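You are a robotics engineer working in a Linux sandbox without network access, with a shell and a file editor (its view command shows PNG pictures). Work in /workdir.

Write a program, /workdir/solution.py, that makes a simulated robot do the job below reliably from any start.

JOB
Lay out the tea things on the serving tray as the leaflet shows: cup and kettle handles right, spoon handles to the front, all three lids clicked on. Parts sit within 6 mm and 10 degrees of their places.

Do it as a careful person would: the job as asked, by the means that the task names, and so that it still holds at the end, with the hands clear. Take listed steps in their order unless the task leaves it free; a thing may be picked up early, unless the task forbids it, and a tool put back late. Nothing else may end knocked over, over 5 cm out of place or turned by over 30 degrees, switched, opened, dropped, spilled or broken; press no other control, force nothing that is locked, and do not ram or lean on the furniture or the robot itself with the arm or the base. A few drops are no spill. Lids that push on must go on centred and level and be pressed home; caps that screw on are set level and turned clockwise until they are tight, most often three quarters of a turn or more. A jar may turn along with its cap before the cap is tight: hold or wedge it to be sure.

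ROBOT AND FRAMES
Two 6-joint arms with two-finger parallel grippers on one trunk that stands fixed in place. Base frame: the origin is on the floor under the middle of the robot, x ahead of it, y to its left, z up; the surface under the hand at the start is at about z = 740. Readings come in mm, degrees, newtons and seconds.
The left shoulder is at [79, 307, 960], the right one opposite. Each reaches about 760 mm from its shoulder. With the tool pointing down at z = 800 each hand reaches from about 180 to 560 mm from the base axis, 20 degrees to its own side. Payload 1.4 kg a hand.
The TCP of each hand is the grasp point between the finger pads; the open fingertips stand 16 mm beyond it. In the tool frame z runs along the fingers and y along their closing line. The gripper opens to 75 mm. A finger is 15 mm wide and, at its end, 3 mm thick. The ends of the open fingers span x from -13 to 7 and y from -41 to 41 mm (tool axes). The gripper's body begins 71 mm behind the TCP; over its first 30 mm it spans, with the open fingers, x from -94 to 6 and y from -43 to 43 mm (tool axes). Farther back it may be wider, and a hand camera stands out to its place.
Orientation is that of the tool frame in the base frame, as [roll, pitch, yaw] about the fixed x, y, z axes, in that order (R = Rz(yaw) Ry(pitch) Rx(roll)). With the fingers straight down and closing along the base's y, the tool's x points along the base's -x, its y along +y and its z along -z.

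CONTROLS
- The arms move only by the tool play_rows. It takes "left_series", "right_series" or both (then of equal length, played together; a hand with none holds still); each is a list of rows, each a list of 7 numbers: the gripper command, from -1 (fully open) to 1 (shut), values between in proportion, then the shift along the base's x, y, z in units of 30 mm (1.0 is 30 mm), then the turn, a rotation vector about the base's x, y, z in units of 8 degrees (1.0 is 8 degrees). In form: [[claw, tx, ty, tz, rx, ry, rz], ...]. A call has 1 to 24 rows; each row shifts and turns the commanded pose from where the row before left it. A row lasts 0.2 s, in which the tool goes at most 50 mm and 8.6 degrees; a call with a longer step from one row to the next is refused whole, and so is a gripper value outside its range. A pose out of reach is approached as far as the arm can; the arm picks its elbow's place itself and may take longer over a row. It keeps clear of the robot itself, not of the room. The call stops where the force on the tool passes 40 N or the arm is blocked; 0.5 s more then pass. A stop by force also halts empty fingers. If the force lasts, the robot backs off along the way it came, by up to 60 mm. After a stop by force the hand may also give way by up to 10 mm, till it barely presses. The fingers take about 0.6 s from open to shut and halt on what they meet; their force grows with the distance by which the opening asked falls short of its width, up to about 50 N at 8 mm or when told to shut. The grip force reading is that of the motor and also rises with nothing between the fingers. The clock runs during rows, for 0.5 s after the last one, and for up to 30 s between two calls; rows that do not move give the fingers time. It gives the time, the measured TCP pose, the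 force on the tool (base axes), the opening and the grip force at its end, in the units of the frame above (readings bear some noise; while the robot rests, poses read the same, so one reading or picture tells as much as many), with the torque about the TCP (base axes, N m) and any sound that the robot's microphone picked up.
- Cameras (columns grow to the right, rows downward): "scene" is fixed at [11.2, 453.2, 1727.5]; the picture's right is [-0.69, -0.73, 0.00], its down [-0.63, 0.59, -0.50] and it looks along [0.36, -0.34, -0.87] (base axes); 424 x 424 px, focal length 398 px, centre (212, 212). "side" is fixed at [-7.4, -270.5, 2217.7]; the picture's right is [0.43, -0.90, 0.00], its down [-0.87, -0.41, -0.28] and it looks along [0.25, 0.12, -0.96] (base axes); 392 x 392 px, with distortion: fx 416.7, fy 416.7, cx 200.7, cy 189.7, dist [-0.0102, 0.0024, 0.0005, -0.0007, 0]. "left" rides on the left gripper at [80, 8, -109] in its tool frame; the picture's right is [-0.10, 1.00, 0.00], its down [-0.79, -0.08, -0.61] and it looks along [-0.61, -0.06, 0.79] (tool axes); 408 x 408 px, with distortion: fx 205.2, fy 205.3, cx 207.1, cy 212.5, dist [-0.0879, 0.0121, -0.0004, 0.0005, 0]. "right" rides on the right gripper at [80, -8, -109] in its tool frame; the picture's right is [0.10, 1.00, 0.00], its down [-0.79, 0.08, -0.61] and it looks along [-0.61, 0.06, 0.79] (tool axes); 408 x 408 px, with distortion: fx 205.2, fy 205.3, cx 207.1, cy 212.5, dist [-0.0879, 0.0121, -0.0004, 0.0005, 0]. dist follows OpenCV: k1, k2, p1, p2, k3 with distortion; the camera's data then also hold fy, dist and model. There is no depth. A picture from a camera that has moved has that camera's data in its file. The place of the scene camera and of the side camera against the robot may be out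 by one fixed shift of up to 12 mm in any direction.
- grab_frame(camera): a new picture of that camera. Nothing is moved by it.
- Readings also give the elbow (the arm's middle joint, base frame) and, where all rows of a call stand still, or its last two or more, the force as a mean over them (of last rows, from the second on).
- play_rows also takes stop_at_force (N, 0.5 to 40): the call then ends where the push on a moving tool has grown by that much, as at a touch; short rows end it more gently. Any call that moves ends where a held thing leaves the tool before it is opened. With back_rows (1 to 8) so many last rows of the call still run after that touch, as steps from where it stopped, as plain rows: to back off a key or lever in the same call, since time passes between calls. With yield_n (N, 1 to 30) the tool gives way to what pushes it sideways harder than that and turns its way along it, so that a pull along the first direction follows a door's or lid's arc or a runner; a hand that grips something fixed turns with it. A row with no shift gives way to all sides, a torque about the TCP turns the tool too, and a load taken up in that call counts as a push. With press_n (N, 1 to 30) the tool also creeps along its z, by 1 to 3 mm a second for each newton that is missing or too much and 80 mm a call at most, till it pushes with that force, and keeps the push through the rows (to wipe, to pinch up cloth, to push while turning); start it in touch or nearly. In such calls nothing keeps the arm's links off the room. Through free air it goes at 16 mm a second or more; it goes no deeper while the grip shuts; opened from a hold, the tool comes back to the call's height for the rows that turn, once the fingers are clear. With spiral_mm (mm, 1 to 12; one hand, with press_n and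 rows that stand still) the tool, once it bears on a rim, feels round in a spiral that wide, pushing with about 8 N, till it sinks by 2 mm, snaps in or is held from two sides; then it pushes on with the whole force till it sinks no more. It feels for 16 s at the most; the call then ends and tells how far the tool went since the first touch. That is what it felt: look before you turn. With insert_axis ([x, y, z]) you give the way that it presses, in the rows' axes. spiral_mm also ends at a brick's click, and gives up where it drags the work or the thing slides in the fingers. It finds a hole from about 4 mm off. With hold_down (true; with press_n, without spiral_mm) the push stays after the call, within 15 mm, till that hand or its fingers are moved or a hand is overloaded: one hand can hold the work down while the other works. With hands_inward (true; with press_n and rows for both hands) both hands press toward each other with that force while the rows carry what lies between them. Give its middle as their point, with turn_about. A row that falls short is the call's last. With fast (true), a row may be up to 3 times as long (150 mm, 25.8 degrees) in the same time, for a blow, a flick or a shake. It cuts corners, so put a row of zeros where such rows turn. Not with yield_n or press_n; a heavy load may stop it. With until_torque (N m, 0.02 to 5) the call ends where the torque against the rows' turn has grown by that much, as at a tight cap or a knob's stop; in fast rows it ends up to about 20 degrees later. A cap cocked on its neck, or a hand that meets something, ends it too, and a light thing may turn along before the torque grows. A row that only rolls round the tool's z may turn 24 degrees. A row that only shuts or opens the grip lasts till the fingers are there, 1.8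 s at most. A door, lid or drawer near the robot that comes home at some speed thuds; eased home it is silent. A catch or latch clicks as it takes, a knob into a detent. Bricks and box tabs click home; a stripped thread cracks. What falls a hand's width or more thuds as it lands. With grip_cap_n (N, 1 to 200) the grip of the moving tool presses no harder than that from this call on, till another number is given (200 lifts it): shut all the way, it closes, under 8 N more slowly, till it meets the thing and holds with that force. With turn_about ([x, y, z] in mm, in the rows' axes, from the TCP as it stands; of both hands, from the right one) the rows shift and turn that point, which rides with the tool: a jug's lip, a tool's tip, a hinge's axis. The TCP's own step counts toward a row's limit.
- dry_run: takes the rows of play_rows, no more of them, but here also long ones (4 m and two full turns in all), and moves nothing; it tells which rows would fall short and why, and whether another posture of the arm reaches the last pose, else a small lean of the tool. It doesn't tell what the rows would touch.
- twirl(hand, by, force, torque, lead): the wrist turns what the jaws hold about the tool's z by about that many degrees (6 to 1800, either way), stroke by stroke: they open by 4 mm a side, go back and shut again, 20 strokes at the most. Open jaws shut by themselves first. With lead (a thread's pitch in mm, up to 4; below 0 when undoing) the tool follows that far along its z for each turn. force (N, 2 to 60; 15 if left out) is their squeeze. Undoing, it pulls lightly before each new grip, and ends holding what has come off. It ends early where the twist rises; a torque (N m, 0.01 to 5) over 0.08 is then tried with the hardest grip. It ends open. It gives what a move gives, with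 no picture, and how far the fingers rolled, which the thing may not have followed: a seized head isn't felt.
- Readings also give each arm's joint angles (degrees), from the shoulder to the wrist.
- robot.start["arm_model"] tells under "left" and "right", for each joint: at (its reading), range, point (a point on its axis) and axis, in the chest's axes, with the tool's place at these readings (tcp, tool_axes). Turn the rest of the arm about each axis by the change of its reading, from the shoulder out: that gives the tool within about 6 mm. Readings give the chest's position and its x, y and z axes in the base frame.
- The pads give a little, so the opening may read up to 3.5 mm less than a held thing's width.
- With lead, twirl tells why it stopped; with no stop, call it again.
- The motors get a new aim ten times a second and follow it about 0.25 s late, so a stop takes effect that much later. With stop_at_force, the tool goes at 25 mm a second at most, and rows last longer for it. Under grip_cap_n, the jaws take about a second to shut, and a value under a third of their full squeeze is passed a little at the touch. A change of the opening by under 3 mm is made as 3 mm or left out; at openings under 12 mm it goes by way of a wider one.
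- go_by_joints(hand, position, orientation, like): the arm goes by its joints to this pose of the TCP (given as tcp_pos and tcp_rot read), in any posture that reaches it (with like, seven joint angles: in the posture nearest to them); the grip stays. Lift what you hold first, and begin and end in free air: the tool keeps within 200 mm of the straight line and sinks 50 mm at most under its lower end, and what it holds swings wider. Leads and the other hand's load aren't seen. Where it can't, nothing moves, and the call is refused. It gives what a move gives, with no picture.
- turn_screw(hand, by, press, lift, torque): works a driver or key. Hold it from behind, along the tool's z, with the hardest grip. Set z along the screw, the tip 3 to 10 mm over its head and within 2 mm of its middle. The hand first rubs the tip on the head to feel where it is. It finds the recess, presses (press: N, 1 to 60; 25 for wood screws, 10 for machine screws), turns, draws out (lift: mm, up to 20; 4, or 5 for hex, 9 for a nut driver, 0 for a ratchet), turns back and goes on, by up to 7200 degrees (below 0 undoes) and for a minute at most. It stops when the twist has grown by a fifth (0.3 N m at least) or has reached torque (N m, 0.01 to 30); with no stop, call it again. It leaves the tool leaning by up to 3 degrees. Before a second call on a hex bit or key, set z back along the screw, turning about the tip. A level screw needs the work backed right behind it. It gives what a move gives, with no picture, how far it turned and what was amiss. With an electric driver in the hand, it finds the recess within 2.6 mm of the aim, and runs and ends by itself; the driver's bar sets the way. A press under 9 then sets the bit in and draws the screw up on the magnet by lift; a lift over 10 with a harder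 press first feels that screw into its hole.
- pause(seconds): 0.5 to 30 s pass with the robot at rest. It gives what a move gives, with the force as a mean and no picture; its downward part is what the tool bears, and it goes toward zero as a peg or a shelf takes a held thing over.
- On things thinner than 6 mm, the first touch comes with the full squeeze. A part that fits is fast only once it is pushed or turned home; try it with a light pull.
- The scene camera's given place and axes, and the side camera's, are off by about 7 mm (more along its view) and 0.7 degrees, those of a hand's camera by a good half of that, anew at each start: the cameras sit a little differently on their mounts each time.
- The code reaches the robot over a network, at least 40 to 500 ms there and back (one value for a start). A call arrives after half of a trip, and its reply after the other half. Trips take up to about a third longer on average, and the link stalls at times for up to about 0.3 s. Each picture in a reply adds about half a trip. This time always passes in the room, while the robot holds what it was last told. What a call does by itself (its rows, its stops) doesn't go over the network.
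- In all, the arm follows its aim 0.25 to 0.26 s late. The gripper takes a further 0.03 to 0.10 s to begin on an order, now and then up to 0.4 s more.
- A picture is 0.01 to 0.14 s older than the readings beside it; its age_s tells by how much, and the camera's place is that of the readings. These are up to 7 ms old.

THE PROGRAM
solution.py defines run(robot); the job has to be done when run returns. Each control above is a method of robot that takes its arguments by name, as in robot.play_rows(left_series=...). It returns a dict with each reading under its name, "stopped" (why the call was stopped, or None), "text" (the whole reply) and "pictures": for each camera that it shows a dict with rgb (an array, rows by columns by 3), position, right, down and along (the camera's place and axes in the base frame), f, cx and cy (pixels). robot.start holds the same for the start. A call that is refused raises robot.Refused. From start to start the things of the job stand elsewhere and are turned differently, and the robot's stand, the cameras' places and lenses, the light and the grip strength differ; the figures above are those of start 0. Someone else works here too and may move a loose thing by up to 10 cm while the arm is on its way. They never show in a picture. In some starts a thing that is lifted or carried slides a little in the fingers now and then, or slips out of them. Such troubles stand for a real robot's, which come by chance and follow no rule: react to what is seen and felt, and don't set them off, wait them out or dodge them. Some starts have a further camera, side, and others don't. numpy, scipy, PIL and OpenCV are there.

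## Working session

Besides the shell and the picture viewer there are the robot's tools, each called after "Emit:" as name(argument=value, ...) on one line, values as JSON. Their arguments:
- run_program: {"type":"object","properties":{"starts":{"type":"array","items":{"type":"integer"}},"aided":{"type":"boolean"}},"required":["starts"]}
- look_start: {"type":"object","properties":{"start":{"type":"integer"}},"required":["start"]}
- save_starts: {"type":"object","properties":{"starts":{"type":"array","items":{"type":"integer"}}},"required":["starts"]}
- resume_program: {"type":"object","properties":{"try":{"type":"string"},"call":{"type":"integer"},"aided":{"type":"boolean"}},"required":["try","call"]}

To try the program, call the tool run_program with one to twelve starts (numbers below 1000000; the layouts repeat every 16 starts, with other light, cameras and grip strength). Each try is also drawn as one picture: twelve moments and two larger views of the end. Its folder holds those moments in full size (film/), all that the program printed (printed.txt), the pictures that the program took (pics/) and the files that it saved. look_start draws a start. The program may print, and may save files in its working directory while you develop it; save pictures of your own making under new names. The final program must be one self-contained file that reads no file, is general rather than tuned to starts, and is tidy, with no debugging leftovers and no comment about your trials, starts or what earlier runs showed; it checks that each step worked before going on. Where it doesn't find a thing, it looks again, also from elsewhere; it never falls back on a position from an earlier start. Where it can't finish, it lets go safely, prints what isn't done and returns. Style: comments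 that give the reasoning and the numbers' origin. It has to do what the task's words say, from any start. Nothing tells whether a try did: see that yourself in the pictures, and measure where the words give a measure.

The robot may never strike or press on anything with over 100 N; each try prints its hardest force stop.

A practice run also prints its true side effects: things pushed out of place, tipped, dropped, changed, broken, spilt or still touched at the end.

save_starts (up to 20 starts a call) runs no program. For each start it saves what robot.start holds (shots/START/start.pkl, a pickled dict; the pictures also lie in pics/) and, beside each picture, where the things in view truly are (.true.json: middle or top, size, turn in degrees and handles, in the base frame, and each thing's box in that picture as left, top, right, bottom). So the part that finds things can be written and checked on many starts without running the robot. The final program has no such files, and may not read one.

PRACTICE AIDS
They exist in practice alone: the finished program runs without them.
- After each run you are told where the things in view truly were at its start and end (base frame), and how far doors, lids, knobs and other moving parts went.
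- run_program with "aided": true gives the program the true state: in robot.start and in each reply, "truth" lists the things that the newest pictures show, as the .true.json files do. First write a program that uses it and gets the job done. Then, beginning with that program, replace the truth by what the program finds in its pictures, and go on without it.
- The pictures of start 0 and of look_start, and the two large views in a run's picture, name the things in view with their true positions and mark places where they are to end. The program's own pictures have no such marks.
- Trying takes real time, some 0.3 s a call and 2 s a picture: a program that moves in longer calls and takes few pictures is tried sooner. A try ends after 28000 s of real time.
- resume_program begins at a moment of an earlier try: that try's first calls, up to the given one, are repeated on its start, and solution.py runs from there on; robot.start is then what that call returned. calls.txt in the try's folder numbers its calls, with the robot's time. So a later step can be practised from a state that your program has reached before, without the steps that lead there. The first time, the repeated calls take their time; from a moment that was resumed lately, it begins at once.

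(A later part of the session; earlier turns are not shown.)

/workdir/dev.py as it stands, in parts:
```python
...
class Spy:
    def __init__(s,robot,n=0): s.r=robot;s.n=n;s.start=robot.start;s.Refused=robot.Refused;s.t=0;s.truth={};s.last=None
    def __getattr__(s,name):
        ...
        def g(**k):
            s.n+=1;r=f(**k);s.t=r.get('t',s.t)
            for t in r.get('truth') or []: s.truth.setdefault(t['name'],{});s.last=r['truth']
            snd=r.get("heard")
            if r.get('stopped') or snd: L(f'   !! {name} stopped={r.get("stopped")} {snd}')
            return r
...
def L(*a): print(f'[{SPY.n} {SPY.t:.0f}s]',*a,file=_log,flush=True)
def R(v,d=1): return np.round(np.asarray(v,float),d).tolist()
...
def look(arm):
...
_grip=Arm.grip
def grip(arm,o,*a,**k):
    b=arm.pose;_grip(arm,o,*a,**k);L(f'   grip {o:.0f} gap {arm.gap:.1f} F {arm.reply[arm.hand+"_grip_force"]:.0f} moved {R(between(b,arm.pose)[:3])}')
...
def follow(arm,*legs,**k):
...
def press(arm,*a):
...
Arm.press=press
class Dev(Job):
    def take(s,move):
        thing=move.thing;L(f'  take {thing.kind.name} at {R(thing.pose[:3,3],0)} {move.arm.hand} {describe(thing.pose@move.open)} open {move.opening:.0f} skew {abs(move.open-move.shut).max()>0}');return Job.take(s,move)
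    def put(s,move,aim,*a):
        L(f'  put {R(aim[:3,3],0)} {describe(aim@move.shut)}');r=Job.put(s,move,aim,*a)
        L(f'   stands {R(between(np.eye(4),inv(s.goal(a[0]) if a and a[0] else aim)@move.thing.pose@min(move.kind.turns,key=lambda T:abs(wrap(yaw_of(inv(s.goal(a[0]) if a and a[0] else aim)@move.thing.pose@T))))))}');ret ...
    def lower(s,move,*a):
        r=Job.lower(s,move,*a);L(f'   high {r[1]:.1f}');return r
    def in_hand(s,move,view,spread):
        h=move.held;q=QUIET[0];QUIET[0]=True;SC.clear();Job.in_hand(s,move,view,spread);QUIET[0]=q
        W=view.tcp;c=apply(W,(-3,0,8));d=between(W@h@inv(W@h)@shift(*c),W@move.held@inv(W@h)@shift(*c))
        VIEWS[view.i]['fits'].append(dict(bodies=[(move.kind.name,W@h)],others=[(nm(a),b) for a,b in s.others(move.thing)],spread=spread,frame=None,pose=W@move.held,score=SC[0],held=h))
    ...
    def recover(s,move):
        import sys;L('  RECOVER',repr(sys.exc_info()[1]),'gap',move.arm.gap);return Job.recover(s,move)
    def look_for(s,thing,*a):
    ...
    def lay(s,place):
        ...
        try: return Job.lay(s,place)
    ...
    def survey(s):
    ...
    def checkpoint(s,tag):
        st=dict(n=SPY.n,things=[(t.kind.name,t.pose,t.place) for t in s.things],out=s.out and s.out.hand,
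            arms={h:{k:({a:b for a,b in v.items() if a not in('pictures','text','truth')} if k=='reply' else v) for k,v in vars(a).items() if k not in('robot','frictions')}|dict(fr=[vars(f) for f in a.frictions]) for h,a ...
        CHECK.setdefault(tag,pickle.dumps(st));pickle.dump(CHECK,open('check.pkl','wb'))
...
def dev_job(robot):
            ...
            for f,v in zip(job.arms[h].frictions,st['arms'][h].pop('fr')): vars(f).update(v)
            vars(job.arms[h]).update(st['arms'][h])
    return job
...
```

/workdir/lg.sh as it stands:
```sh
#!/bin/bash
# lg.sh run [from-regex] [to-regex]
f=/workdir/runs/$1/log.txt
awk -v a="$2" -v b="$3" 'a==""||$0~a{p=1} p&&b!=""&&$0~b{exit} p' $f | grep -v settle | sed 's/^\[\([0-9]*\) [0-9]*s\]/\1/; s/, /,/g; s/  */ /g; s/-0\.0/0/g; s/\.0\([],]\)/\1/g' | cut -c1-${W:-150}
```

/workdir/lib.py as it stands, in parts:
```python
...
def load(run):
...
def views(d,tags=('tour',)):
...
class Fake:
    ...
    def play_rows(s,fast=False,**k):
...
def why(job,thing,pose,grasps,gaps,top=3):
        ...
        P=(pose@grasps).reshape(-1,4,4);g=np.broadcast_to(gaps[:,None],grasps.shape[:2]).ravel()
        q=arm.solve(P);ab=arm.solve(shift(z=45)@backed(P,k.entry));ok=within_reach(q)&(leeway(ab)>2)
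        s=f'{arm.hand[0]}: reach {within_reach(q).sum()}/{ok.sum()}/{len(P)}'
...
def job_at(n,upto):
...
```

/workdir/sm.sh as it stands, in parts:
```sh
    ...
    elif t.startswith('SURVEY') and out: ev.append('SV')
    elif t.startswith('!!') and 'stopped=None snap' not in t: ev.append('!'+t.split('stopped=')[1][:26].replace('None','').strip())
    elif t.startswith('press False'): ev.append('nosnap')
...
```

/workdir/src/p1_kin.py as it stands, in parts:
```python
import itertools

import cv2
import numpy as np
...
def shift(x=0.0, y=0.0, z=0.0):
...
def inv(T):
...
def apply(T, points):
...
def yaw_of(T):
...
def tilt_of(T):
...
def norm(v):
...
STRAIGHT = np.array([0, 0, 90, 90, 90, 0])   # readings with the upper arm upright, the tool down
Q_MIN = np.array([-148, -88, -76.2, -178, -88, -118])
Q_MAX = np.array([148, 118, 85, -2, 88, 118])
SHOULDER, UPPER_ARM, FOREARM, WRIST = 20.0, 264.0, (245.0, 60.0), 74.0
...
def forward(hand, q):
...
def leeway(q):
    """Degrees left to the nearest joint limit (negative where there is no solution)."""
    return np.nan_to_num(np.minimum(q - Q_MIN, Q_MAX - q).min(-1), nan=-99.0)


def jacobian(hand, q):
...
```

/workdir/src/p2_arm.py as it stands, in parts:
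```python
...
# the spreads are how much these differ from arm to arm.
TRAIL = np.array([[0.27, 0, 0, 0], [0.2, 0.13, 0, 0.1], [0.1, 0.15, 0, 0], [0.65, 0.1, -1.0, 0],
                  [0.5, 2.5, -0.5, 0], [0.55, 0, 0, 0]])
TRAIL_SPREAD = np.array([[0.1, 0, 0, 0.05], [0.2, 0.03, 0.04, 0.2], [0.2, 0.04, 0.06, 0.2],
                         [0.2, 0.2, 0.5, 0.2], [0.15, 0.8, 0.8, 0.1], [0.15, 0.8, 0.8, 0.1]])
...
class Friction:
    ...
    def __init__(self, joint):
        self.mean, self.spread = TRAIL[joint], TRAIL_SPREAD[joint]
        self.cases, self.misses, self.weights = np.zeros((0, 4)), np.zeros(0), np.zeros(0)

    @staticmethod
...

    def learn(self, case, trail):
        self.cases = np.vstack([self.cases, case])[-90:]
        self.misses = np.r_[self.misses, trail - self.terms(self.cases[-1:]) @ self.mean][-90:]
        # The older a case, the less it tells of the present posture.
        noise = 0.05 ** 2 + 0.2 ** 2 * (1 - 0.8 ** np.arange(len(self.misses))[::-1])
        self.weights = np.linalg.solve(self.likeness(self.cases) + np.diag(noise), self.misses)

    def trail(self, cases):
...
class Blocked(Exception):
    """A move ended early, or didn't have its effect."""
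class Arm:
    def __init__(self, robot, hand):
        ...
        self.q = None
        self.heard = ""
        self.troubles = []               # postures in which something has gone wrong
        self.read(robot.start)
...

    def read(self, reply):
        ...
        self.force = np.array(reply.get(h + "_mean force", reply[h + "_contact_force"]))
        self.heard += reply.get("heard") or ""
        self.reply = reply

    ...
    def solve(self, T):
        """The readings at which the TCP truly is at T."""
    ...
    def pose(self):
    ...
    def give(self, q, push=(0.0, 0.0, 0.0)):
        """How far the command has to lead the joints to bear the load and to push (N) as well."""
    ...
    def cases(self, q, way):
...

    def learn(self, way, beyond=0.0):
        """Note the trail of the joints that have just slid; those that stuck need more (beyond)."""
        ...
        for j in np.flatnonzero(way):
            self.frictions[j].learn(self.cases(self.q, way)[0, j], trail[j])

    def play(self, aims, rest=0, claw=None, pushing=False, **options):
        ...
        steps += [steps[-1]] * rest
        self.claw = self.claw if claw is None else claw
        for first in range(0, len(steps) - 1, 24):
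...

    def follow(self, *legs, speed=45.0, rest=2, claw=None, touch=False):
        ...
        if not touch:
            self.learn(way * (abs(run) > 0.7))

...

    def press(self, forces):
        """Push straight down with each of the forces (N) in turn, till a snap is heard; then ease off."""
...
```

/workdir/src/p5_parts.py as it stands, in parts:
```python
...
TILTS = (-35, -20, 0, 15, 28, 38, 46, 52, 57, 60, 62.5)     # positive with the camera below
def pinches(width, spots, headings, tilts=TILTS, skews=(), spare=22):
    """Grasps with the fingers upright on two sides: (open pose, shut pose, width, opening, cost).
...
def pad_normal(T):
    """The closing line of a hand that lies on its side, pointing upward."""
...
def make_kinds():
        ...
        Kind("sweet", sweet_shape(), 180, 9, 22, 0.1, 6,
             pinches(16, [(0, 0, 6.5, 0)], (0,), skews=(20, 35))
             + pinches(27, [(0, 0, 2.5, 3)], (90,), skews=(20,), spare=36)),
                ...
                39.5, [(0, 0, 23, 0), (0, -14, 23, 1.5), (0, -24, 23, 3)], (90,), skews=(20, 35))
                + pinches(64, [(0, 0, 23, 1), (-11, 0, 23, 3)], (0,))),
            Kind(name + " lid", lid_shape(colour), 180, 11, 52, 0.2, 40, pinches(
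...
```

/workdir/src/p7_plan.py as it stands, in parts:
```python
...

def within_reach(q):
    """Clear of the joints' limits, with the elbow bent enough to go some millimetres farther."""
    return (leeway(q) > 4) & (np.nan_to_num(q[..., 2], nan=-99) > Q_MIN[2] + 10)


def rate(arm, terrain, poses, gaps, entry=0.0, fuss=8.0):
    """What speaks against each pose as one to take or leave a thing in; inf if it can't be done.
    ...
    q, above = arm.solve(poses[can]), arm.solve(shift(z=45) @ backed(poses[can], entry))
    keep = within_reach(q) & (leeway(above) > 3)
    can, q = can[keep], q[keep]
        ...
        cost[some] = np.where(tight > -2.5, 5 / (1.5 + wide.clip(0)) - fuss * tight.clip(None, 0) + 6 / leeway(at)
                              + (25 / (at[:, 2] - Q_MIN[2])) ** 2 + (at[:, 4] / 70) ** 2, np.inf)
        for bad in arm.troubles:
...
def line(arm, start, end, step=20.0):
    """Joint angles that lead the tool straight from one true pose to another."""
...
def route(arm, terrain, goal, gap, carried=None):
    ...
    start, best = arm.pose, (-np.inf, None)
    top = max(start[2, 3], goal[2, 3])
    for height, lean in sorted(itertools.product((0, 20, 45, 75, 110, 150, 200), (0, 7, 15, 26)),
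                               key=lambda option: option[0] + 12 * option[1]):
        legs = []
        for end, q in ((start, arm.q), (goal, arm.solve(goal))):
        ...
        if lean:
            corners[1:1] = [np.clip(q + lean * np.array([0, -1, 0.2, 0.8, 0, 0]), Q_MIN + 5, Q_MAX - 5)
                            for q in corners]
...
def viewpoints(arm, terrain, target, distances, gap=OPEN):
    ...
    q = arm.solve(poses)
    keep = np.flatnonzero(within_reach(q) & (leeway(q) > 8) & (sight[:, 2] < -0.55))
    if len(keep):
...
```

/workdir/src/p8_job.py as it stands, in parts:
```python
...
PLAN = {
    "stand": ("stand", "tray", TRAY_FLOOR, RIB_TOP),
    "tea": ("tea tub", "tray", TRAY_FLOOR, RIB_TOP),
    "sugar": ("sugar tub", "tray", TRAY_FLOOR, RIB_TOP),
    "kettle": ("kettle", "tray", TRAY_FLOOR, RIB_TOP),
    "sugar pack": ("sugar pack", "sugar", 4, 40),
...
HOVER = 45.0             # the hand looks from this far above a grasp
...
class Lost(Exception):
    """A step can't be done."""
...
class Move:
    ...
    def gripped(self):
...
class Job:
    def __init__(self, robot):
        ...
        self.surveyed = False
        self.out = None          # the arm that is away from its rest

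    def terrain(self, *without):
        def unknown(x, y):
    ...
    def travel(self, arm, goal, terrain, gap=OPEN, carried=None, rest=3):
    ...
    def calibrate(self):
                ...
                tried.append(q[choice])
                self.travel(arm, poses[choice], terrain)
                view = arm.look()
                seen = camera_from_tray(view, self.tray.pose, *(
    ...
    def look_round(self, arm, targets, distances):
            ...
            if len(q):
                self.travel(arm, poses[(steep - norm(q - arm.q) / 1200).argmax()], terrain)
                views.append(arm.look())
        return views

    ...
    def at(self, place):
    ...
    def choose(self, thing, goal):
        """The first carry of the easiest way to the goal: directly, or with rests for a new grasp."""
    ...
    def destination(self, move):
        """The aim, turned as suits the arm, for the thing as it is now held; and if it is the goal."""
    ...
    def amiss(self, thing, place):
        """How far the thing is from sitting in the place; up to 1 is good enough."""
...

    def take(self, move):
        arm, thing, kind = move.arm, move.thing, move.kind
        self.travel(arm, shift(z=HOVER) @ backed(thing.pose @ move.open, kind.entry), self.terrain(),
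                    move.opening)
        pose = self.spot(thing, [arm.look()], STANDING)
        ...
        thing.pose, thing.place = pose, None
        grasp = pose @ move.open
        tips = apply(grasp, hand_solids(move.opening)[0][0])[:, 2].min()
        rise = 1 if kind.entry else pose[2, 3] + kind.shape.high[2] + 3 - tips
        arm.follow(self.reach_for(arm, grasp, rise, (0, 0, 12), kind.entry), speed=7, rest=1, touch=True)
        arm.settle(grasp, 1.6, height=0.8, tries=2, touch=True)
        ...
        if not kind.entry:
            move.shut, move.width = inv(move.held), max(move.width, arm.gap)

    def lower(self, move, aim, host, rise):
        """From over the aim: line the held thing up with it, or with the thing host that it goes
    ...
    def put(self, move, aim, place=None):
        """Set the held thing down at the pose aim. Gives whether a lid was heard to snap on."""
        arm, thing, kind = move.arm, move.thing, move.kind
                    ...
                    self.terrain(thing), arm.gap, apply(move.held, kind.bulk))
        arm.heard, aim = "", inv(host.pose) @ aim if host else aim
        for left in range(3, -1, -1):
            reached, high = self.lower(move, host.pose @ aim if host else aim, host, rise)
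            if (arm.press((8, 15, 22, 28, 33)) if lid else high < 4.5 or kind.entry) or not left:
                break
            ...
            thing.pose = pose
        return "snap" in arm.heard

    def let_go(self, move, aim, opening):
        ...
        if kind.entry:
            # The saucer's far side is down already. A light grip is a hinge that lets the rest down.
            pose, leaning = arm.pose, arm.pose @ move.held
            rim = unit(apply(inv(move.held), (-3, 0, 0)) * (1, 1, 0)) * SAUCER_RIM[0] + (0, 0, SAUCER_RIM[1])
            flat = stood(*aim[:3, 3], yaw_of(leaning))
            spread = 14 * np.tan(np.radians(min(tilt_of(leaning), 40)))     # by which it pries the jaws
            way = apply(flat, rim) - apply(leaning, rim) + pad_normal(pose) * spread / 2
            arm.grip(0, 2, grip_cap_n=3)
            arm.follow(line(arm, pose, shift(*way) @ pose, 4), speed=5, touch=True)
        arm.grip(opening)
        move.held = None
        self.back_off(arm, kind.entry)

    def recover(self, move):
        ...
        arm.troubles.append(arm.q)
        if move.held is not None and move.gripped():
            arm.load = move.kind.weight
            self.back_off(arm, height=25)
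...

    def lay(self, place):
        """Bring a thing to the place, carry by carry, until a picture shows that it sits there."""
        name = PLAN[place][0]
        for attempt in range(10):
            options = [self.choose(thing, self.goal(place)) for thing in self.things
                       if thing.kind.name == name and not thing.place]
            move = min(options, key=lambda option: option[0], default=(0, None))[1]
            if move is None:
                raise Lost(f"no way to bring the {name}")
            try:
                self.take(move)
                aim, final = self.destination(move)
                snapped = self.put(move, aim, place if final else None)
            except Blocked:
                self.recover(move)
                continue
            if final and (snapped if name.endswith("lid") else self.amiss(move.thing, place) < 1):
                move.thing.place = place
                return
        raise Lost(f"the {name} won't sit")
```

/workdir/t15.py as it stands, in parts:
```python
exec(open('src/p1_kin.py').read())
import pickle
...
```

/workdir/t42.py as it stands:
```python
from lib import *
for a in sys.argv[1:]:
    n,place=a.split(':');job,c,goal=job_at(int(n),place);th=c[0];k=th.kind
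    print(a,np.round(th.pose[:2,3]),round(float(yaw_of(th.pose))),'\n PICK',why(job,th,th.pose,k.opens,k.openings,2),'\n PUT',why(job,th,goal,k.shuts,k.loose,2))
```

```bash
cd /workdir && export OMP_NUM_THREADS=1 && python3 - <<'EOF'
p='src/p1_kin.py';s=open(p).read()
s=s.replace('''Q_MIN = np.array([-148, -88, -76.2, -178, -88, -118])
''','''# The elbow is straight at -76 degrees. Within 10 of that, friction alone reads as a 40 N blow.
Q_MIN = np.array([-148, -88, -66, -178, -88, -118])
''')
s=s.replace('''    """Degrees left to the nearest joint limit (negative where there is no solution)."""
    return np.nan_to_num(np.minimum(q - Q_MIN, Q_MAX - q).min(-1), nan=-99.0)''','''    """Degrees left to the nearest joint limit (negative where there is no solution).

    Those of a stretching elbow count less, as they give hardly any more reach."""
    return np.nan_to_num(np.minimum((q - Q_MIN) / (1, 1, 2.5, 1, 1, 1), Q_MAX - q).min(-1), nan=-99.0)''')
open(p,'w').write(s)
p='src/p7_plan.py';s=open(p).read()
s=s.replace('''def within_reach(q):
    """Clear of the joints' limits, with the elbow bent enough to go some millimetres farther."""
    return (leeway(q) > 4) & (np.nan_to_num(q[..., 2], nan=-99) > Q_MIN[2] + 10)


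''','')
s=s.replace("keep = within_reach(q) & (leeway(above) > 3)","keep = (leeway(q) > 4) & (leeway(above) > 3)")
s=s.replace("within_reach(q) & (leeway(q) > 8)","(leeway(q) > 8)")
s=s.replace("(25 / (at[:, 2] - Q_MIN[2])) ** 2","(20 / (at[:, 2] - Q_MIN[2])) ** 2")
s=s.replace("Q_MIN + 5, Q_MAX - 5)","Q_MIN + 8, Q_MAX - 5)")
open(p,'w').write(s)
p='src/p2_arm.py';s=open(p).read()
s=s.replace("[0.2, 0.13, 0, 0.1]","[0.2, 0.13, 0, -0.15]").replace("[0.2, 0.03, 0.04, 0.2]","[0.2, 0.03, 0.04, 0.3]")
s=s.replace('''        self.cases, self.misses, self.weights = np.zeros((0, 4)), np.zeros(0), np.zeros(0)
''','''        self.cases = np.zeros((0, 4))
        self.misses = self.doubts = self.weights = np.zeros(0)
''')
s=s.replace('''    def learn(self, case, trail):
        self.cases = np.vstack([self.cases, case])[-90:]
''','''    def learn(self, case, trail, doubt):
        self.cases, self.doubts = np.vstack([self.cases, case])[-90:], np.r_[self.doubts, doubt][-90:]
''')
s=s.replace("noise = 0.05 ** 2 + 0.2 ** 2","noise = self.doubts ** 2 + 0.2 ** 2")
s=s.replace('''    def learn(self, way, beyond=0.0):''','''    def learn(self, way, beyond=0.0, doubt=0.05):''')
s=s.replace("self.cases(self.q, way)[0, j], trail[j])","self.cases(self.q, way)[0, j], trail[j], doubt)")
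s=s.replace('''            self.learn(way * (abs(run) > 0.7))''','''            # After a quick move, momentum has carried the joints some way into their slack.
            self.learn(way * (abs(run) > 0.7), speed / 400, speed / 200)''')
s=s.replace("self.claw = self.claw if claw is None else claw","self.claw = self.claw if claw is None else max(claw, -1.0)")
open(p,'w').write(s)
s=open('lib.py').read().replace("within_reach(q)","(leeway(q)>4)").replace("leeway(ab)>2","leeway(ab)>3");open('lib.py','w').write(s)
EOF
(python3 t41.py "stand,tea pack,sugar pack" 0 1 2 3 4 5 6 7 > /tmp/a.txt 2>&1 & python3 t41.py "stand,tea pack,sugar pack" 8 9 10 11 12 13 14 15 > /tmp/b.txt 2>&1; wait; cat /tmp/a.txt /tmp/b.txt); ./lg.sh 023_start3 "SUGAR LID" | head -60
```

```text
0 stand 10r52s|s pack 4r46|t pack 10r52>[326,160]l15 17s
1 stand 13r52s|s pack 9r46|t pack 4r38 17s
2 stand 8r46|s pack 6r57|t pack 3r38 13s
3 stand 3r46|s pack 11r57>[314,162]l0|t pack NONE!! 16s
4 stand 4r52|s pack 4r46|t pack 3r38 14s
5 stand 10r52s|s pack 10r46>[326,147]l0|t pack 3r38 18s
6 stand 12r57s|s pack 5r52|t pack 5r52|sweet NONE!! 11s
7 stand 12r60|s pack 4r38|t pack 4r46 13s
8 stand 18r60s|s pack 4r15|t pack 3r38 16s
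9 stand 6r57|s pack 4r46|t pack 4r46 15s
10 stand 5r52|s pack 10r52>[302,-563]r0|t pack 2r15 17s
11 stand 12r52s|s pack 5r46|t pack 4r38 14s
12 stand 19r57s>[446,2]l0|s pack 5r52|t pack 17r60s 16s
13 stand 6r57|s pack 4r15|t pack 3r28 11s
14 stand 3r38|s pack 4r46|t pack 2r28 16s
15 stand 12r52s|s pack 6r46|t pack 9r52>[314,155]l0 15s
286 SUGAR LID cpu 46
286 take sugar lid at [539,-516,741] right tilt 15 at [554,-516,759] open 75 skew False
289 fit v[74] sugar lid d=[0.1,-1.9,1.5,-0.1,0,0.3] s=0.54 n=129
298 reached,left [-1,1.4,-3.8,0.2,0.3,0.1] F [-2,0,3]
301 grip 0 gap 58.1 F 34 moved [1.5,-0.2,0]
303 in_hand v75 d=[-1.6,0.2,0.7,0,-0.6,-0.1] s=0.58/0.60 gap 58.1 lean 0
303 put [403,33,780] tilt 15 at [424,33,801]
306 in_hand v76 d=[-0.1,0,0.1,0,-0.1,0] s=0.58/0.61 gap 58.1 lean 1
306 fit v[76] tray d=[0.1,-0.7,-0.4,0,0,-0.1] s=0.46 n=397
306 fit v[76] sugar tub d=[-0.3,0.2,0.1,0,0,0.1] s=0.40 n=68
312 reached,left [-2.5,-1.6,-7,-0.5,0.7,-0.1] F [2,2,5]
312 high 6.4
318 press False in 5 moved [41.9,40.9,61.3]
319 RECOVER Blocked('the arm fell short') gap 58.1
320 put [541,-516,742] tilt 16 at [562,-516,764]
323 in_hand v77 d=[0.2,0,0.4,0,0.4,0.1] s=0.58/0.60 gap 58.1 lean 2
323 fit v[77] tray d=[0,0,0,0,0,0] s=0.00 n=0
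328 reached,left [-1,1.9,-6.3,0.1,0.3,0] F [2,-2,0]
328 high 4.9
330 in_hand v78 d=[-0.1,0,0.2,-0.1,0.1,0.1] s=0.51/0.52 gap 58.1 lean 1
330 fit v[78] tray d=[0,0,0,0,0,0] s=0.00 n=0
335 reached,left [-1.6,2,-5.3,0.3,0.6,0.2] F [0,-1,1]
335 high 5.2
337 in_hand v79 d=[-0.1,0,0.2,0,0.1,0] s=0.51/0.52 gap 58.1 lean 1
337 fit v[79] tray d=[0,0,0,0,0,0] s=0.00 n=0
346 reached,left [0.4,1.8,-4.1,0,0.1,0.2] F [5,-2,-2]
346 high 2.5
347 grip 75 gap 74.9 F 0 moved [0.1,0.1,-0.4]
349 fit v[80] tray d=[0,0,0,0,0,0] s=0.00 n=0
349 fit v[80] sugar lid d=[-1.9,-3.7,0.7,-0.2,0.2,-0.8] s=0.62 n=129
349 stands [-1.9,-3.7,0.7,-0.2,0.2,-0.8]
349 take sugar lid at [545,-518,743] right tilt 15 at [560,-518,762] open 75 skew False
351 fit v[81] sugar lid d=[-0.8,-0.2,0.8,0,0,0] s=0.57 n=129
360 reached,left [0.8,2.4,-9.8,0.3,0.4,0.3] F [-2,1,1]
363 grip 0 gap 57.7 F 39 moved [-0.6,0.5,-1.9]
365 in_hand v82 d=[-5.8,0.2,0.2,0.3,-0.9,-0.7] s=0.36/0.56 gap 57.7 lean 1
365 put [403,33,780] tilt 15 at [426,33,805]
368 in_hand v83 d=[-0.1,0,-0.1,0,0,-0.1] s=0.66/0.67 gap 57.7 lean 1
368 fit v[83] tray d=[0.5,-0.2,-0.8,0,0,0] s=0.46 n=368
368 fit v[83] sugar tub d=[-0.2,0.1,0.1,0,0,0] s=0.46 n=44
373 reached,left [0.1,-1.1,-7.4,0.2,0.3,-0.2] F [0,2,7]
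373 high 7.3
377 !! play_rows stopped=stopped in row 1 (right hand): the force on the tool passed its limit at 40 N (the readings are from after the stop); the com
377 RECOVER Blocked('stopped in row 1 (right hand): the force on the tool passed its limit at 40 N (the readings are from after the stop); the command
378 put [545,-519,744] tilt 16 at [568,-519,769]
379 = sugar lid 
379 Traceback (most recent call last):
 File "solution.py",line 2025,in lay
 snapped = self.put(move,aim,place if final else None)
 File "solution.py",line 2115,in put
 L(f' put {R(aim[:3,3],0)} {describe(aim@move.shut)}');r=Job.put(s,move,aim,*a)
 ~~~~~~~^^^^^^^^^^^^^^^
 File "solution.py",line 1967,in put
 if (arm.press((8,15,22,28,33)) if lid else high < 4.5 or kind.entry) or not left:
 ~~~~~~~~~^^^^^^^^^^^^^^^^^^^^^
 File "solution.py",line 2109,in press
 b=arm.pose;n=SPY.n;r=_press(arm,*a);L(f' press {r} in {SPY.n-n-1} moved {R(between(b,arm.pose)[:3])}');return r
 ~~~~~~^^^^^^^^
 File "solution.py",line 550,in press
 self.play(np.linspace(self.aim,start + lead,4)[1:],1,pushing=True)
```

```bash
cd /workdir && sed -i 's/dict(fr=\[vars(f) for f in a.frictions\])/dict(fr=[vars(f) for f in a.frictions])/; s/for f,v in zip(job.arms\[h\].frictions,st\[.arms.\]\[h\].pop(.fr.)): vars(f).update(v)/for f,v in zip(job.arms[h].frictions,st["arms"][h].pop("fr")): vars(f).update(dict(doubts=0*v["misses"]+.1)|v)/' dev.py lib.py && cat > e5.py <<'EOF'
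_play=Arm.play
def play(arm,aims,*a,**k):
    try: _play(arm,aims,*a,**k)
    finally:
        if k.get('pushing'): L('   PLAY q',R(arm.q),'aim-q',R(aims[-1]-arm.q),'lead',R(forward(arm.hand,aims[-1])[:3,3]-arm.reading[:3,3],0),'at',R(arm.reading[:3,3]),'F',R(arm.force,0),arm.reply['text'].split('chest axes')[-1][60:])
Arm.play=play
EOF
python3 mkdev.py "023_start3:sugar lid" "places=sugar lid" e5.py; grep -n "press\|high" runs/023_start0/log.txt | sed -n '9,30p' | cut -c1-100
```

```text
resume 023_start3 call 286
169:[301 497s]    high 0.5
187:[326 532s]    high 7.3
189:[329 536s]    press True in 2 moved [0.0, -3.2, -7.4]
209:[349 567s]    high 3.5
211:[352 571s]    press True in 2 moved [0.1, -0.1, -4.6]
231:[380 611s]    high -0.2
233:[383 615s]    press True in 2 moved [1.1, 0.4, -2.5]
252:[409 660s]    high -1.9
```

Emit:
resume_program(try="023_start3", call=286)

```text
start 3: the program ran to its end; ended at 706 s after 89 calls; force stops 0; side effects: none; picture: runs/026_start3/film.png
truly, at the start (base frame, mm): serving tray middle [302.0, 45.0, 749.0], turned -90.0 degrees; small guest kettle middle [458.0, 501.0, 810.0], turned -81.0 degrees; small fluted glass middle [281.0, 530.0, 790.0], turned -81.0 degrees; banded napkin pack middle [314.0, 423.0, 777.0], turned 9.0 degrees; rimmed cork coaster middle [377.0, -518.0, 746.0], turned 113.0 degrees; round napkin stand middle [635.0, -523.0, 768.0], turned -14.0 degrees; blue-rimmed saucer middle [209.0, -308.0, 748.0], turned -85.0 degrees; blue-banded cup middle [354.0, -266.0, 771.0], turned -150.0 degrees; black-handled spoon middle [518.0, 47.0, 745.0], turned 1.0 degrees; blue-rimmed saucer middle [200.0, -512.0, 748.0], turned -178.0 degrees; blue-banded cup middle [367.0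, -404.0, 771.0], turned 175.0 degrees; black-handled spoon middle [566.0, 29.0, 745.0], turned 0.0 degrees; pink tea tub middle [480.0, -283.0, 760.0], turned -92.0 degrees; tea bag pack middle [778.0, -351.0, 757.0], turned 6.0 degrees; pink sugar tub middle [555.0, -168.0, 760.0], turned 6.0 degrees; sugar sachet pack middle [715.0, -249.0, 757.0], turned 158.0 degrees
truly, at the end (base frame, mm): serving tray middle [302.0, 45.0, 749.0], turned -90.0 degrees; small guest kettle middle [373.0, -104.0, 812.0], turned -91.0 degrees; small fluted glass middle [281.0, 530.0, 790.0], turned -81.0 degrees; banded napkin pack middle [387.0, 207.0, 787.0], turned -91.0 degrees; rimmed cork coaster middle [377.0, -518.0, 746.0], turned 113.0 degrees; round napkin stand middle [388.0, 202.0, 774.0], turned 89.0 degrees; blue-rimmed saucer middle [209.0, -308.0, 748.0], turned -85.0 degrees; blue-banded cup middle [354.0, -266.0, 771.0], turned -150.0 degrees; black-handled spoon middle [518.0, 47.0, 745.0], turned 1.0 degrees; blue-rimmed saucer middle [200.0, -512.0, 748.0], turned -178.0 degrees; blue-banded cup middle [367.0, -404.0, 771.0], turned 175.0 degrees; black-handled spoon middle [566.0, 29.0, 745.0], turned 0.0 degrees; pink tea tub middle [391.0, 111.0, 766.0], turned -90.0 degrees; tea bag pack middle [778.0, -351.0, 757.0], turned 6.0 degrees; pink sugar tub middle [391.0, 31.0, 766.0], turned 91.0 degrees; sugar sachet pack middle [389.0, 32.0, 767.0], turned -88.0 degrees
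cpu 5
```

```bash
cd /workdir && W=260 ./lg.sh 026_start3 put | head -40
```

```text
303 put [278,-415,740] tilt 29 at [275,-420,759]
305 in_hand v2 d=[0,0,0.2,0,-0.1,0] s=0.50/0.50 gap 58.1 lean 1
305 fit v[2] tray d=[0,-0.1,-0.1,0,0,0] s=0.44 n=10
309 reached,left [-3,1.5,-2.7,0.1,0.6,0.1] F [0,-1,6]
309 high 2.0
310 grip 75 gap 74.9 F 0 moved [-1,-0.6,-2.3]
312 fit v[3] tray d=[0,0,0,0,0,0] s=0.41 n=15
312 fit v[3] sugar lid d=[-2.3,0.3,0.9,-0.2,-0.1,0] s=0.50 n=129
312 stands [-2.3,0.3,0.9,-0.2,-0.1,0]
312 take sugar lid at [280,-416,741] right tilt -0 at [281,-414,759] open 75 skew False
314 fit v[4] sugar lid d=[-1,-0.7,0.7,0,0,0.1] s=0.46 n=125
318 reached,left [-1.1,1.1,-0.2,0.2,0.4,0.1] F [0,1,3]
320 grip 0 gap 58.5 F 34 moved [0,2.1,-0.8]
322 in_hand v5 d=[0.3,0.2,0.2,-0.3,0,0.1] s=0.63/0.63 gap 58.5 lean 1
322 put [403,33,780] tilt -1 at [399,33,796]
325 in_hand v6 d=[0,0,0.1,0,-0.3,0] s=0.70/0.71 gap 58.5 lean 1
325 fit v[6] tray d=[-0.4,0.2,0.7,0,0.1,-0.1] s=0.48 n=385
325 fit v[6] sugar tub d=[-0.2,-0.1,0,0,0,0.2] s=0.44 n=38
334 reached,left [1.4,-0.4,-6.6,-0.1,0.1,0.1] F [-4,-2,4]
334 high 6.4
335 PLAY q [40.7,65.6,-44.8,-16.8,-1.4,39.6] aim-q [-0.1,3.8,1.4,-1.9,0.3,-0.4] lead [-7,-8,-36] at [387.7,24.5,801.8] F [-1,-2,10] 
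336 PLAY q [40.8,66,-45.4,-16.3,-1.2,39.6] aim-q [-0.2,5.6,3,-3.4,1.4,-0.4] lead [-11,-17,-56] at [387.5,24,800.4] F [-4,-4,16] 
337 PLAY q [40.8,66,-45.1,-16.5,-1.1,39.6] aim-q [-0.2,7.8,3.7,-4.2,2.6,-0.4] lead [-16,-26,-76] at [386.7,23.9,799.6] F [-3,-3,23] 
338 PLAY q [40.8,66.3,-44.8,-16.3,-1,39.6] aim-q [-0.2,9.4,4.3,-5.2,3.7,-0.3] lead [-19,-33,-90] at [385,21.5,796.5] F [-2,1,29] 
339 !! play_rows stopped=stopped in row 4 (right hand): the arm was blocked; the commanded pose is now the measured one None
339 PLAY q [40.8,66.3,-46.1,-15.6,-1.4,39.6] aim-q [-0.2,11,6.3,-6.6,5,-0.3] lead [-26,-43,-110] at [386.9,24.6,802.2] F [4,2,5] 
stops so far: 1
stopped in row 4 (right hand): the arm was blocked; the commanded pose is now the measured one
339 RECOVER Blocked('stopped in row 4 (right hand): the arm was blocked; the commanded pose is now the measured one') gap 58.5
340 put [281,-416,742] tilt -0 at [283,-413,758]
344 in_hand v7 d=[0,0,0.2,-5.8,2.8,0.4] s=0.42/0.61 gap 58.5 lean 7
344 fit v[7] tray d=[0,0,0,0,0,0] s=0.00 n=0
347 reached,left [0,0.9,-1.5,0.4,0.2,0.1] F [1,1,4]
347 high 1.0
348 grip 75 gap 74.9 F 0 moved [-0.7,0.3,-0.6]
350 fit v[8] tray d=[0,0,0,0,0,0] s=0.00 n=0
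350 fit v[8] sugar lid d=[-1,0.5,0.6,0.7,0,-0.1] s=0.45 n=124
350 stands [-1,0.5,0.6,0.7,0,-0.1]
350 take sugar lid at [282,-417,742] right tilt 16 at [274,-430,761] open 75 skew False
352 fit v[9] sugar lid d=[0.1,-0.7,0.5,0,0,0.2] s=0.48 n=129
```

```bash
cd /workdir && grep -n -B3 -A8 "spiral" e[1-4].py | cut -c1-220 | head -50; grep -h -i "spiral\|felt\|sank" runs/01[89]*/log.txt runs/020*/log.txt | cut -c1-420 | head
```

```text
e3.py-6-    def let_go(s,move,kind,aim):
e3.py-7-        arm=move.arm;arm.look();L('   lid z',R((arm.pose@move.held)[:3,3]-aim[:3,3]))
e3.py-8-        for k in range(2):
e3.py:9:            r=arm.robot.play_rows(**{arm.hand+'_series':[[1,0,0,0,0,0,0]]*3},press_n=24,spiral_mm=6,insert_axis=[0,0,-1]);arm.read(r)
e3.py-10-            L('   lid z',R(between(aim,arm.pose@move.held)),R(arm.force),[l[:400] for l in r['text'].split('\n') if not l.startswith(('left','right','chest','t:','truth'))])
e3.py-11-            if r.get('heard'): break
e3.py-12-        arm.aim=arm.commands(arm.q,arm.way)[0];arm.aim_known=False
e3.py-13-        arm.look()
e3.py-14-        Job.let_go(s,move,kind,aim)
e3.py-15-Dev1=Dev;Dev=Dev2
e3.py-16-def run(robot):
e3.py-17-    job=dev_job(robot)
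[301 574s]    !! play_rows stopped=stopped in row 3 (right hand): it sank and bears again, or is held from two sides; the commanded pose is now the measured one snap
[301 574s]    lid z [1.6, 3.1, 0.1, -0.7, -1.0, -0.5] [-2.5, -2.0, 8.8] ['the right tool went since the first touch: [-0.7, 0.7, -1.4]', 'heard: snap', 'stopped in row 3 (right hand): it sank and bears again, or is held from two sides; the commanded pose is now the measured one']
[339 634s]    !! play_rows stopped=stopped in row 3 (left hand): it sank and bears again, or is held from two sides; the commanded pose is now the measured one snap
[339 634s]    lid z [6.3, -6.7, 1.7, -2.7, -3.6, 1.4] [1.1, 0.4, 9.4] ['the left tool went since the first touch: [3.9, -5.1, -1.7]', 'heard: snap', 'stopped in row 3 (left hand): it sank and bears again, or is held from two sides; the commanded pose is now the measured one']
```

```bash
cd /workdir && export OMP_NUM_THREADS=1 && python3 t42.py "3:tea pack" 6:sweet 2>&1 | grep -A3 "PICK\|^[0-9]" | cut -c1-170; tail -8 runs/023_start3/log.txt | cut -c1-120; python3 - <<'EOF'
from lib import *
for n,k in ((3,'tea pack'),(6,'sweet')):
    T=pickle.load(open(f'v/things{n}.pkl','rb'))
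    sw=[P for a,P in T if a==k][0]
    print(n,np.round(sw[:3,3]),round(float(yaw_of(sw))),[(a,np.round(P[:2,3]-sw[:2,3]).astype(int).tolist()) for a,P in T if norm(P[:2,3]-sw[:2,3])<250])
EOF
```

```text
3:tea pack [ 791. -348.] 6 
 PICK r: reach 1/1/278
    f138 tilt 63 at [772, -350, 776] room -4.1 hand -4.1 pt [103, 21, -122] w [615, -346, 740] q [-6, 83, -53, -89, -11, -5]
  l: reach 0/0/278 best q [nan, nan, nan, nan, nan, nan] tilt -35 at [791, -346, 783] 
 PUT r: reach 124/123/278
--
6:sweet [611.  53.] 61 
 PICK r: reach 21/21/128
    f31 tilt 60 at [610, 44, 759] room -23.0 hand -23.0 pt [96, -10, -114] w [598, -103, 732] q [24, 80, -50, -75, -48, -37]
    f36 tilt 63 at [610, 44, 758] room -29.9 hand -29.9 pt [96, -10, -114] w [598, -102, 726] q [24, 79, -46, -80, -49, -36]
  l: reach 26/26/128
                ^^^^^^^^^^^^^^^^^^^^^^^^^^^^^^^^^^^^^^^^^^^^^^^^^^^^^^^^^^
  File "solution.py", line 1639, in travel
    legs = route(arm, terrain, goal, max(gap, arm.gap), carried)
  File "solution.py", line 1504, in route
    across = np.vstack([np.linspace(a, b, int(abs(b - a).max() / 2.5) + 2)
                                          ~~~^^^^^^^^^^^^^^^^^^^^^^^^
ValueError: cannot convert float NaN to integer

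3 [ 791. -348.  740.] 6 [('tea lid', [-229, -18]), ('tea pack', [0, 0]), ('sugar pack', [-63, 101]), ('stand', [-142, -175])]
6 [611.  53. 740.] 61 [('tray', [-218, 6]), ('leaflet', [66, 5]), ('kettle lid', [3, 89]), ('sweet', [0, 0]), ('spoon', [24, -109]), ('spoon', [-24, -102])]
```

```bash
cd /workdir && export OMP_NUM_THREADS=1 && python3 - <<'EOF' | cut -c1-170
from lib import *
job,c,goal=job_at(6,'sweet');th=c[0];k=th.kind
print(why(job,th,th.pose,k.opens,k.openings,5).split('l: ')[1])
print([(t.kind.name,np.round(t.pose[:2,3]).astype(int).tolist()) for t in job.things if t.pose[0,3]>440])
EOF
```

```text
reach 26/26/128
    f28 tilt 57 at [610, 61, 759] room -5.1 hand -5.1 pt [103, 21, -122] w [614, 221, 739] q [-13, 78, -50, -53, 50, 56]
    f48 tilt 38 at [604, 54, 758] room -7.6 hand -7.6 pt [90, -21, -107] w [466, 54, 787] q [-26, 65, -29, -70, -13, -15]
    f46 tilt 38 at [605, 56, 758] room -7.6 hand -7.6 pt [90, -21, -107] w [475, 104, 787] q [-23, 64, -27, -73, 1, 3]
    f47 tilt 38 at [606, 58, 758] room -7.6 hand -7.6 pt [90, -21, -107] w [500, 147, 787] q [-21, 67, -33, -66, 15, 22]
    f33 tilt 60 at [610, 61, 759] room -13.9 hand -13.9 pt [103, 21, -122] w [614, 220, 731] q [-12, 77, -46, -58, 53, 55]
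[('leaflet', [677, 57]), ('kettle', [464, -72]), ('napkin pack', [480, 217]), ('kettle lid', [464, -72]), ('tea lid', [480, 123]), ('sugar lid', [480, 45]), ('tea pack', 
```

```bash
cd /workdir && export OMP_NUM_THREADS=1 && python3 - <<'EOF'
def sub(p,*pairs):
    s=open(p).read()
    for a,b in pairs:
        assert s.count(a)==1,(p,a,s.count(a))
        s=s.replace(a,b)
    open(p,'w').write(s)
open('ed.py','w').write('''def sub(p,*pairs):
    import glob
    p=glob.glob(f'/workdir/src/{p}_*.py')[0] if len(p)==2 else p
    s=open(p).read()
    for a,b in pairs:
        assert s.count(a)==1,(p,a,s.count(a))
        s=s.replace(a,b)
    open(p,'w').write(s)
def cut(p,a,b,new):
    """replace from the start of a up to the start of b"""
    import glob
    p=glob.glob(f'/workdir/src/{p}_*.py')[0] if len(p)==2 else p
    s=open(p).read();assert s.count(a)==1,(a,s.count(a));i=s.index(a);j=s.index(b,i+1) if b else len(s)
    open(p,'w').write(s[:i]+new+s[j:])
''')
from ed import *
sub('p5',("[(0, 0, 23, 1), (-11, 0, 23, 3)]","[(0, 0, 23, 1), (-11, 0, 23, 3), (-17, 0, 23, 6)]"),
 ("pinches(16, [(0, 0, 6.5, 0)], (0,), skews=(20, 35))","pinches(16, [(0, 0, 6.5, 0)], (0,), TILTS + (22, 33, 42), (20, 35))"))
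sub('p7',("""    top = max(start[2, 3], goal[2, 3])
""","""    top = max(start[2, 3], goal[2, 3])
    if leeway(arm.solve(goal)) < 0:
        raise Blocked("out of reach")
"""))
cut('p2',"    def press(self","    def grip(",'''    def press(self):
        """Push a lid straight down till it is heard to snap; failing that, feel round for its seat."""
        start, lead = self.aim, self.give(self.q, (0, 0, -1)) - self.give(self.q)
        for force in (8, 13, 0):
            if not (force and self.snapped):
                self.play(np.linspace(self.aim, start + force * lead, 4)[1:], 1, pushing=True)
        if not self.snapped:
            self.read(self.robot.play_rows(**{self.hand + "_series": [[1.0] + [0.0] * 6] * 3},
                                           press_n=24, spiral_mm=5, insert_axis=[0, 0, -1]))
            self.aim, self.aim_known = self.q, False
        return self.snapped

''')
sub('p2',('''        self.heard = ""
''','''        self.snapped = False
'''),('''        self.heard += reply.get("heard") or ""
''','''        self.snapped |= "snap" in (reply.get("heard") or "")
'''))
sub('p8',('arm.heard, aim = "", inv','arm.snapped, aim = False, inv'),
 ("arm.press((8, 15, 22, 28, 33))","arm.press()"),('return "snap" in arm.heard','return arm.snapped'),
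 ('''        grasp = pose @ move.open
''','''        grasp = pose @ move.open
        if leeway(arm.solve(grasp)) < 2.5:
            return False
'''),
 ('''            move.shut, move.width = inv(move.held), max(move.width, arm.gap)
''','''            move.shut, move.width = inv(move.held), max(move.width, arm.gap)
        return True
'''),
 ('''    def take(self, move):
''','''    def take(self, move):
        """Look at the thing, grip it and lift it. Gives False if it needs another grasp after all."""
'''),
 ('''            # The saucer's far side is down already. A light grip is a hinge that lets the rest down.
            pose, leaning''','''            # The saucer's far side is down already; the lower finger lets the rest down.
            pose, leaning'''),
 ('''            spread = 14 * np.tan(np.radians(min(tilt_of(leaning), 40)))     # by which it pries the jaws
            way = apply(flat, rim) - apply(leaning, rim) + pad_normal(pose) * spread / 2
            arm.grip(0, 2, grip_cap_n=3)
            arm.follow(line(arm, pose, shift(*way) @ pose, 4), speed=5, touch=True)
        arm.grip(opening)
        move.held = None
''','''            way = apply(flat, rim) - apply(leaning, rim) + pad_normal(pose) * (opening - move.width) / 2
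        move.held = None
        arm.grip(opening)
        if kind.entry:
            arm.follow(line(arm, arm.pose, shift(*way) @ pose, 4), speed=5, touch=True)
'''),
 ('''        if move.held is not None and move.gripped():
            arm.load''','''        if move.held is not None and move.gripped() and not arm.snapped:
            arm.load'''),
 ('''        arm, thing, kind = move.arm, move.thing, move.kind
        self.travel(arm, shift(z=HOVER)''','''        arm, thing, kind = move.arm, move.thing, move.kind
        arm.snapped = False
        self.travel(arm, shift(z=HOVER)'''),
 ('arm.snapped, aim = False, inv','aim = inv'),
 ('''        """Set the held thing down at the pose aim. Gives whether a lid was heard to snap on."""''','''        """Set the held thing down at the pose aim, and see how it stands."""'''),
 ('''        return arm.snapped
''',''),
 ('''                self.travel(arm, poses[(steep - norm(q - arm.q) / 1200).argmax()], terrain)
                views.append(arm.look())
''','''                with suppress(Blocked):
                    self.travel(arm, poses[(steep - norm(q - arm.q) / 1200).argmax()], terrain)
                    views.append(arm.look())
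'''),
 ('''                self.travel(arm, poses[choice], terrain)
''','''                with suppress(Blocked):
                    self.travel(arm, poses[choice], terrain)
'''))
sub('p1',("import itertools\n","import itertools\nfrom contextlib import suppress\n"))
cut('p8',"    def lay(self",None,'''    def lay(self, place):
        """Bring a thing to the place, carry by carry, until a picture shows that it sits there."""
        name = PLAN[place][0]
        for attempt in range(12):
            with suppress(Blocked):
                if self.move:
                    self.recover(self.move)
                    self.move = None
                options = [self.choose(thing, self.goal(place)) for thing in self.things
                           if thing.kind.name == name and not thing.place]
                self.move = move = min(options, key=lambda option: option[0], default=(0, None))[1]
                if move is None:
                    raise Lost(f"no way to bring the {name}")
                final = False
                if self.take(move):
                    aim, final = self.destination(move)
                    self.put(move, aim, place if final else None)
                self.move = None
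                if final and (move.arm.snapped if name.endswith("lid") else self.amiss(move.thing, place) < 1):
                    move.thing.place = place
                    return
        raise Lost(f"the {name} won't sit")
''')
sub('p8',('''        self.out = None          # the arm that is away from its rest
''','''        self.out = None          # the arm that is away from its rest
        self.move = None         # the carry that has been begun and not ended
'''))
sub('dev.py',("import sys;L('  RECOVER',repr(sys.exc_info()[1]),'gap',move.arm.gap)","L('  RECOVER',LASTB[0],'gap',move.arm.gap)"),
 ("class Dev(Job):","LASTB=['']\ndef _binit(s,m): Exception.__init__(s,m);LASTB[0]=m[:60];L('   blocked:',m[:90])\nBlocked.__init__=_binit\nclass Dev(Job):"),
 ("""L(f'   !! {name} stopped={r.get("stopped")} {snd}')""","""L(f'   !! {snd} {(r.get("stopped") or "").split("hand): ")[-1][:60]}',*[l[-40:] for l in r['text'].split('\\n') if 'first touch' in l])"""),
 ("vars(job.arms[h]).update(st['arms'][h])","vars(job.arms[h]).update(st['arms'][h])"))
sub('sm.sh',("""elif t.startswith('!!') and 'stopped=None snap' not in t: ev.append('!'+t.split('stopped=')[1][:26].replace('None','').strip())""","""elif t.startswith('!!') and t!='!! snap': ev.append('!'+t[3:].replace('None','').strip()[:20])"""))
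EOF
python3 t41.py "tea pack,sweet" 3 6; python3 mkdev.py
```

```text
3 t pack 33r60>[314,222]l0|sweet 3l15 10s
6 t pack 5r52|sweet NONE!! 7s
```

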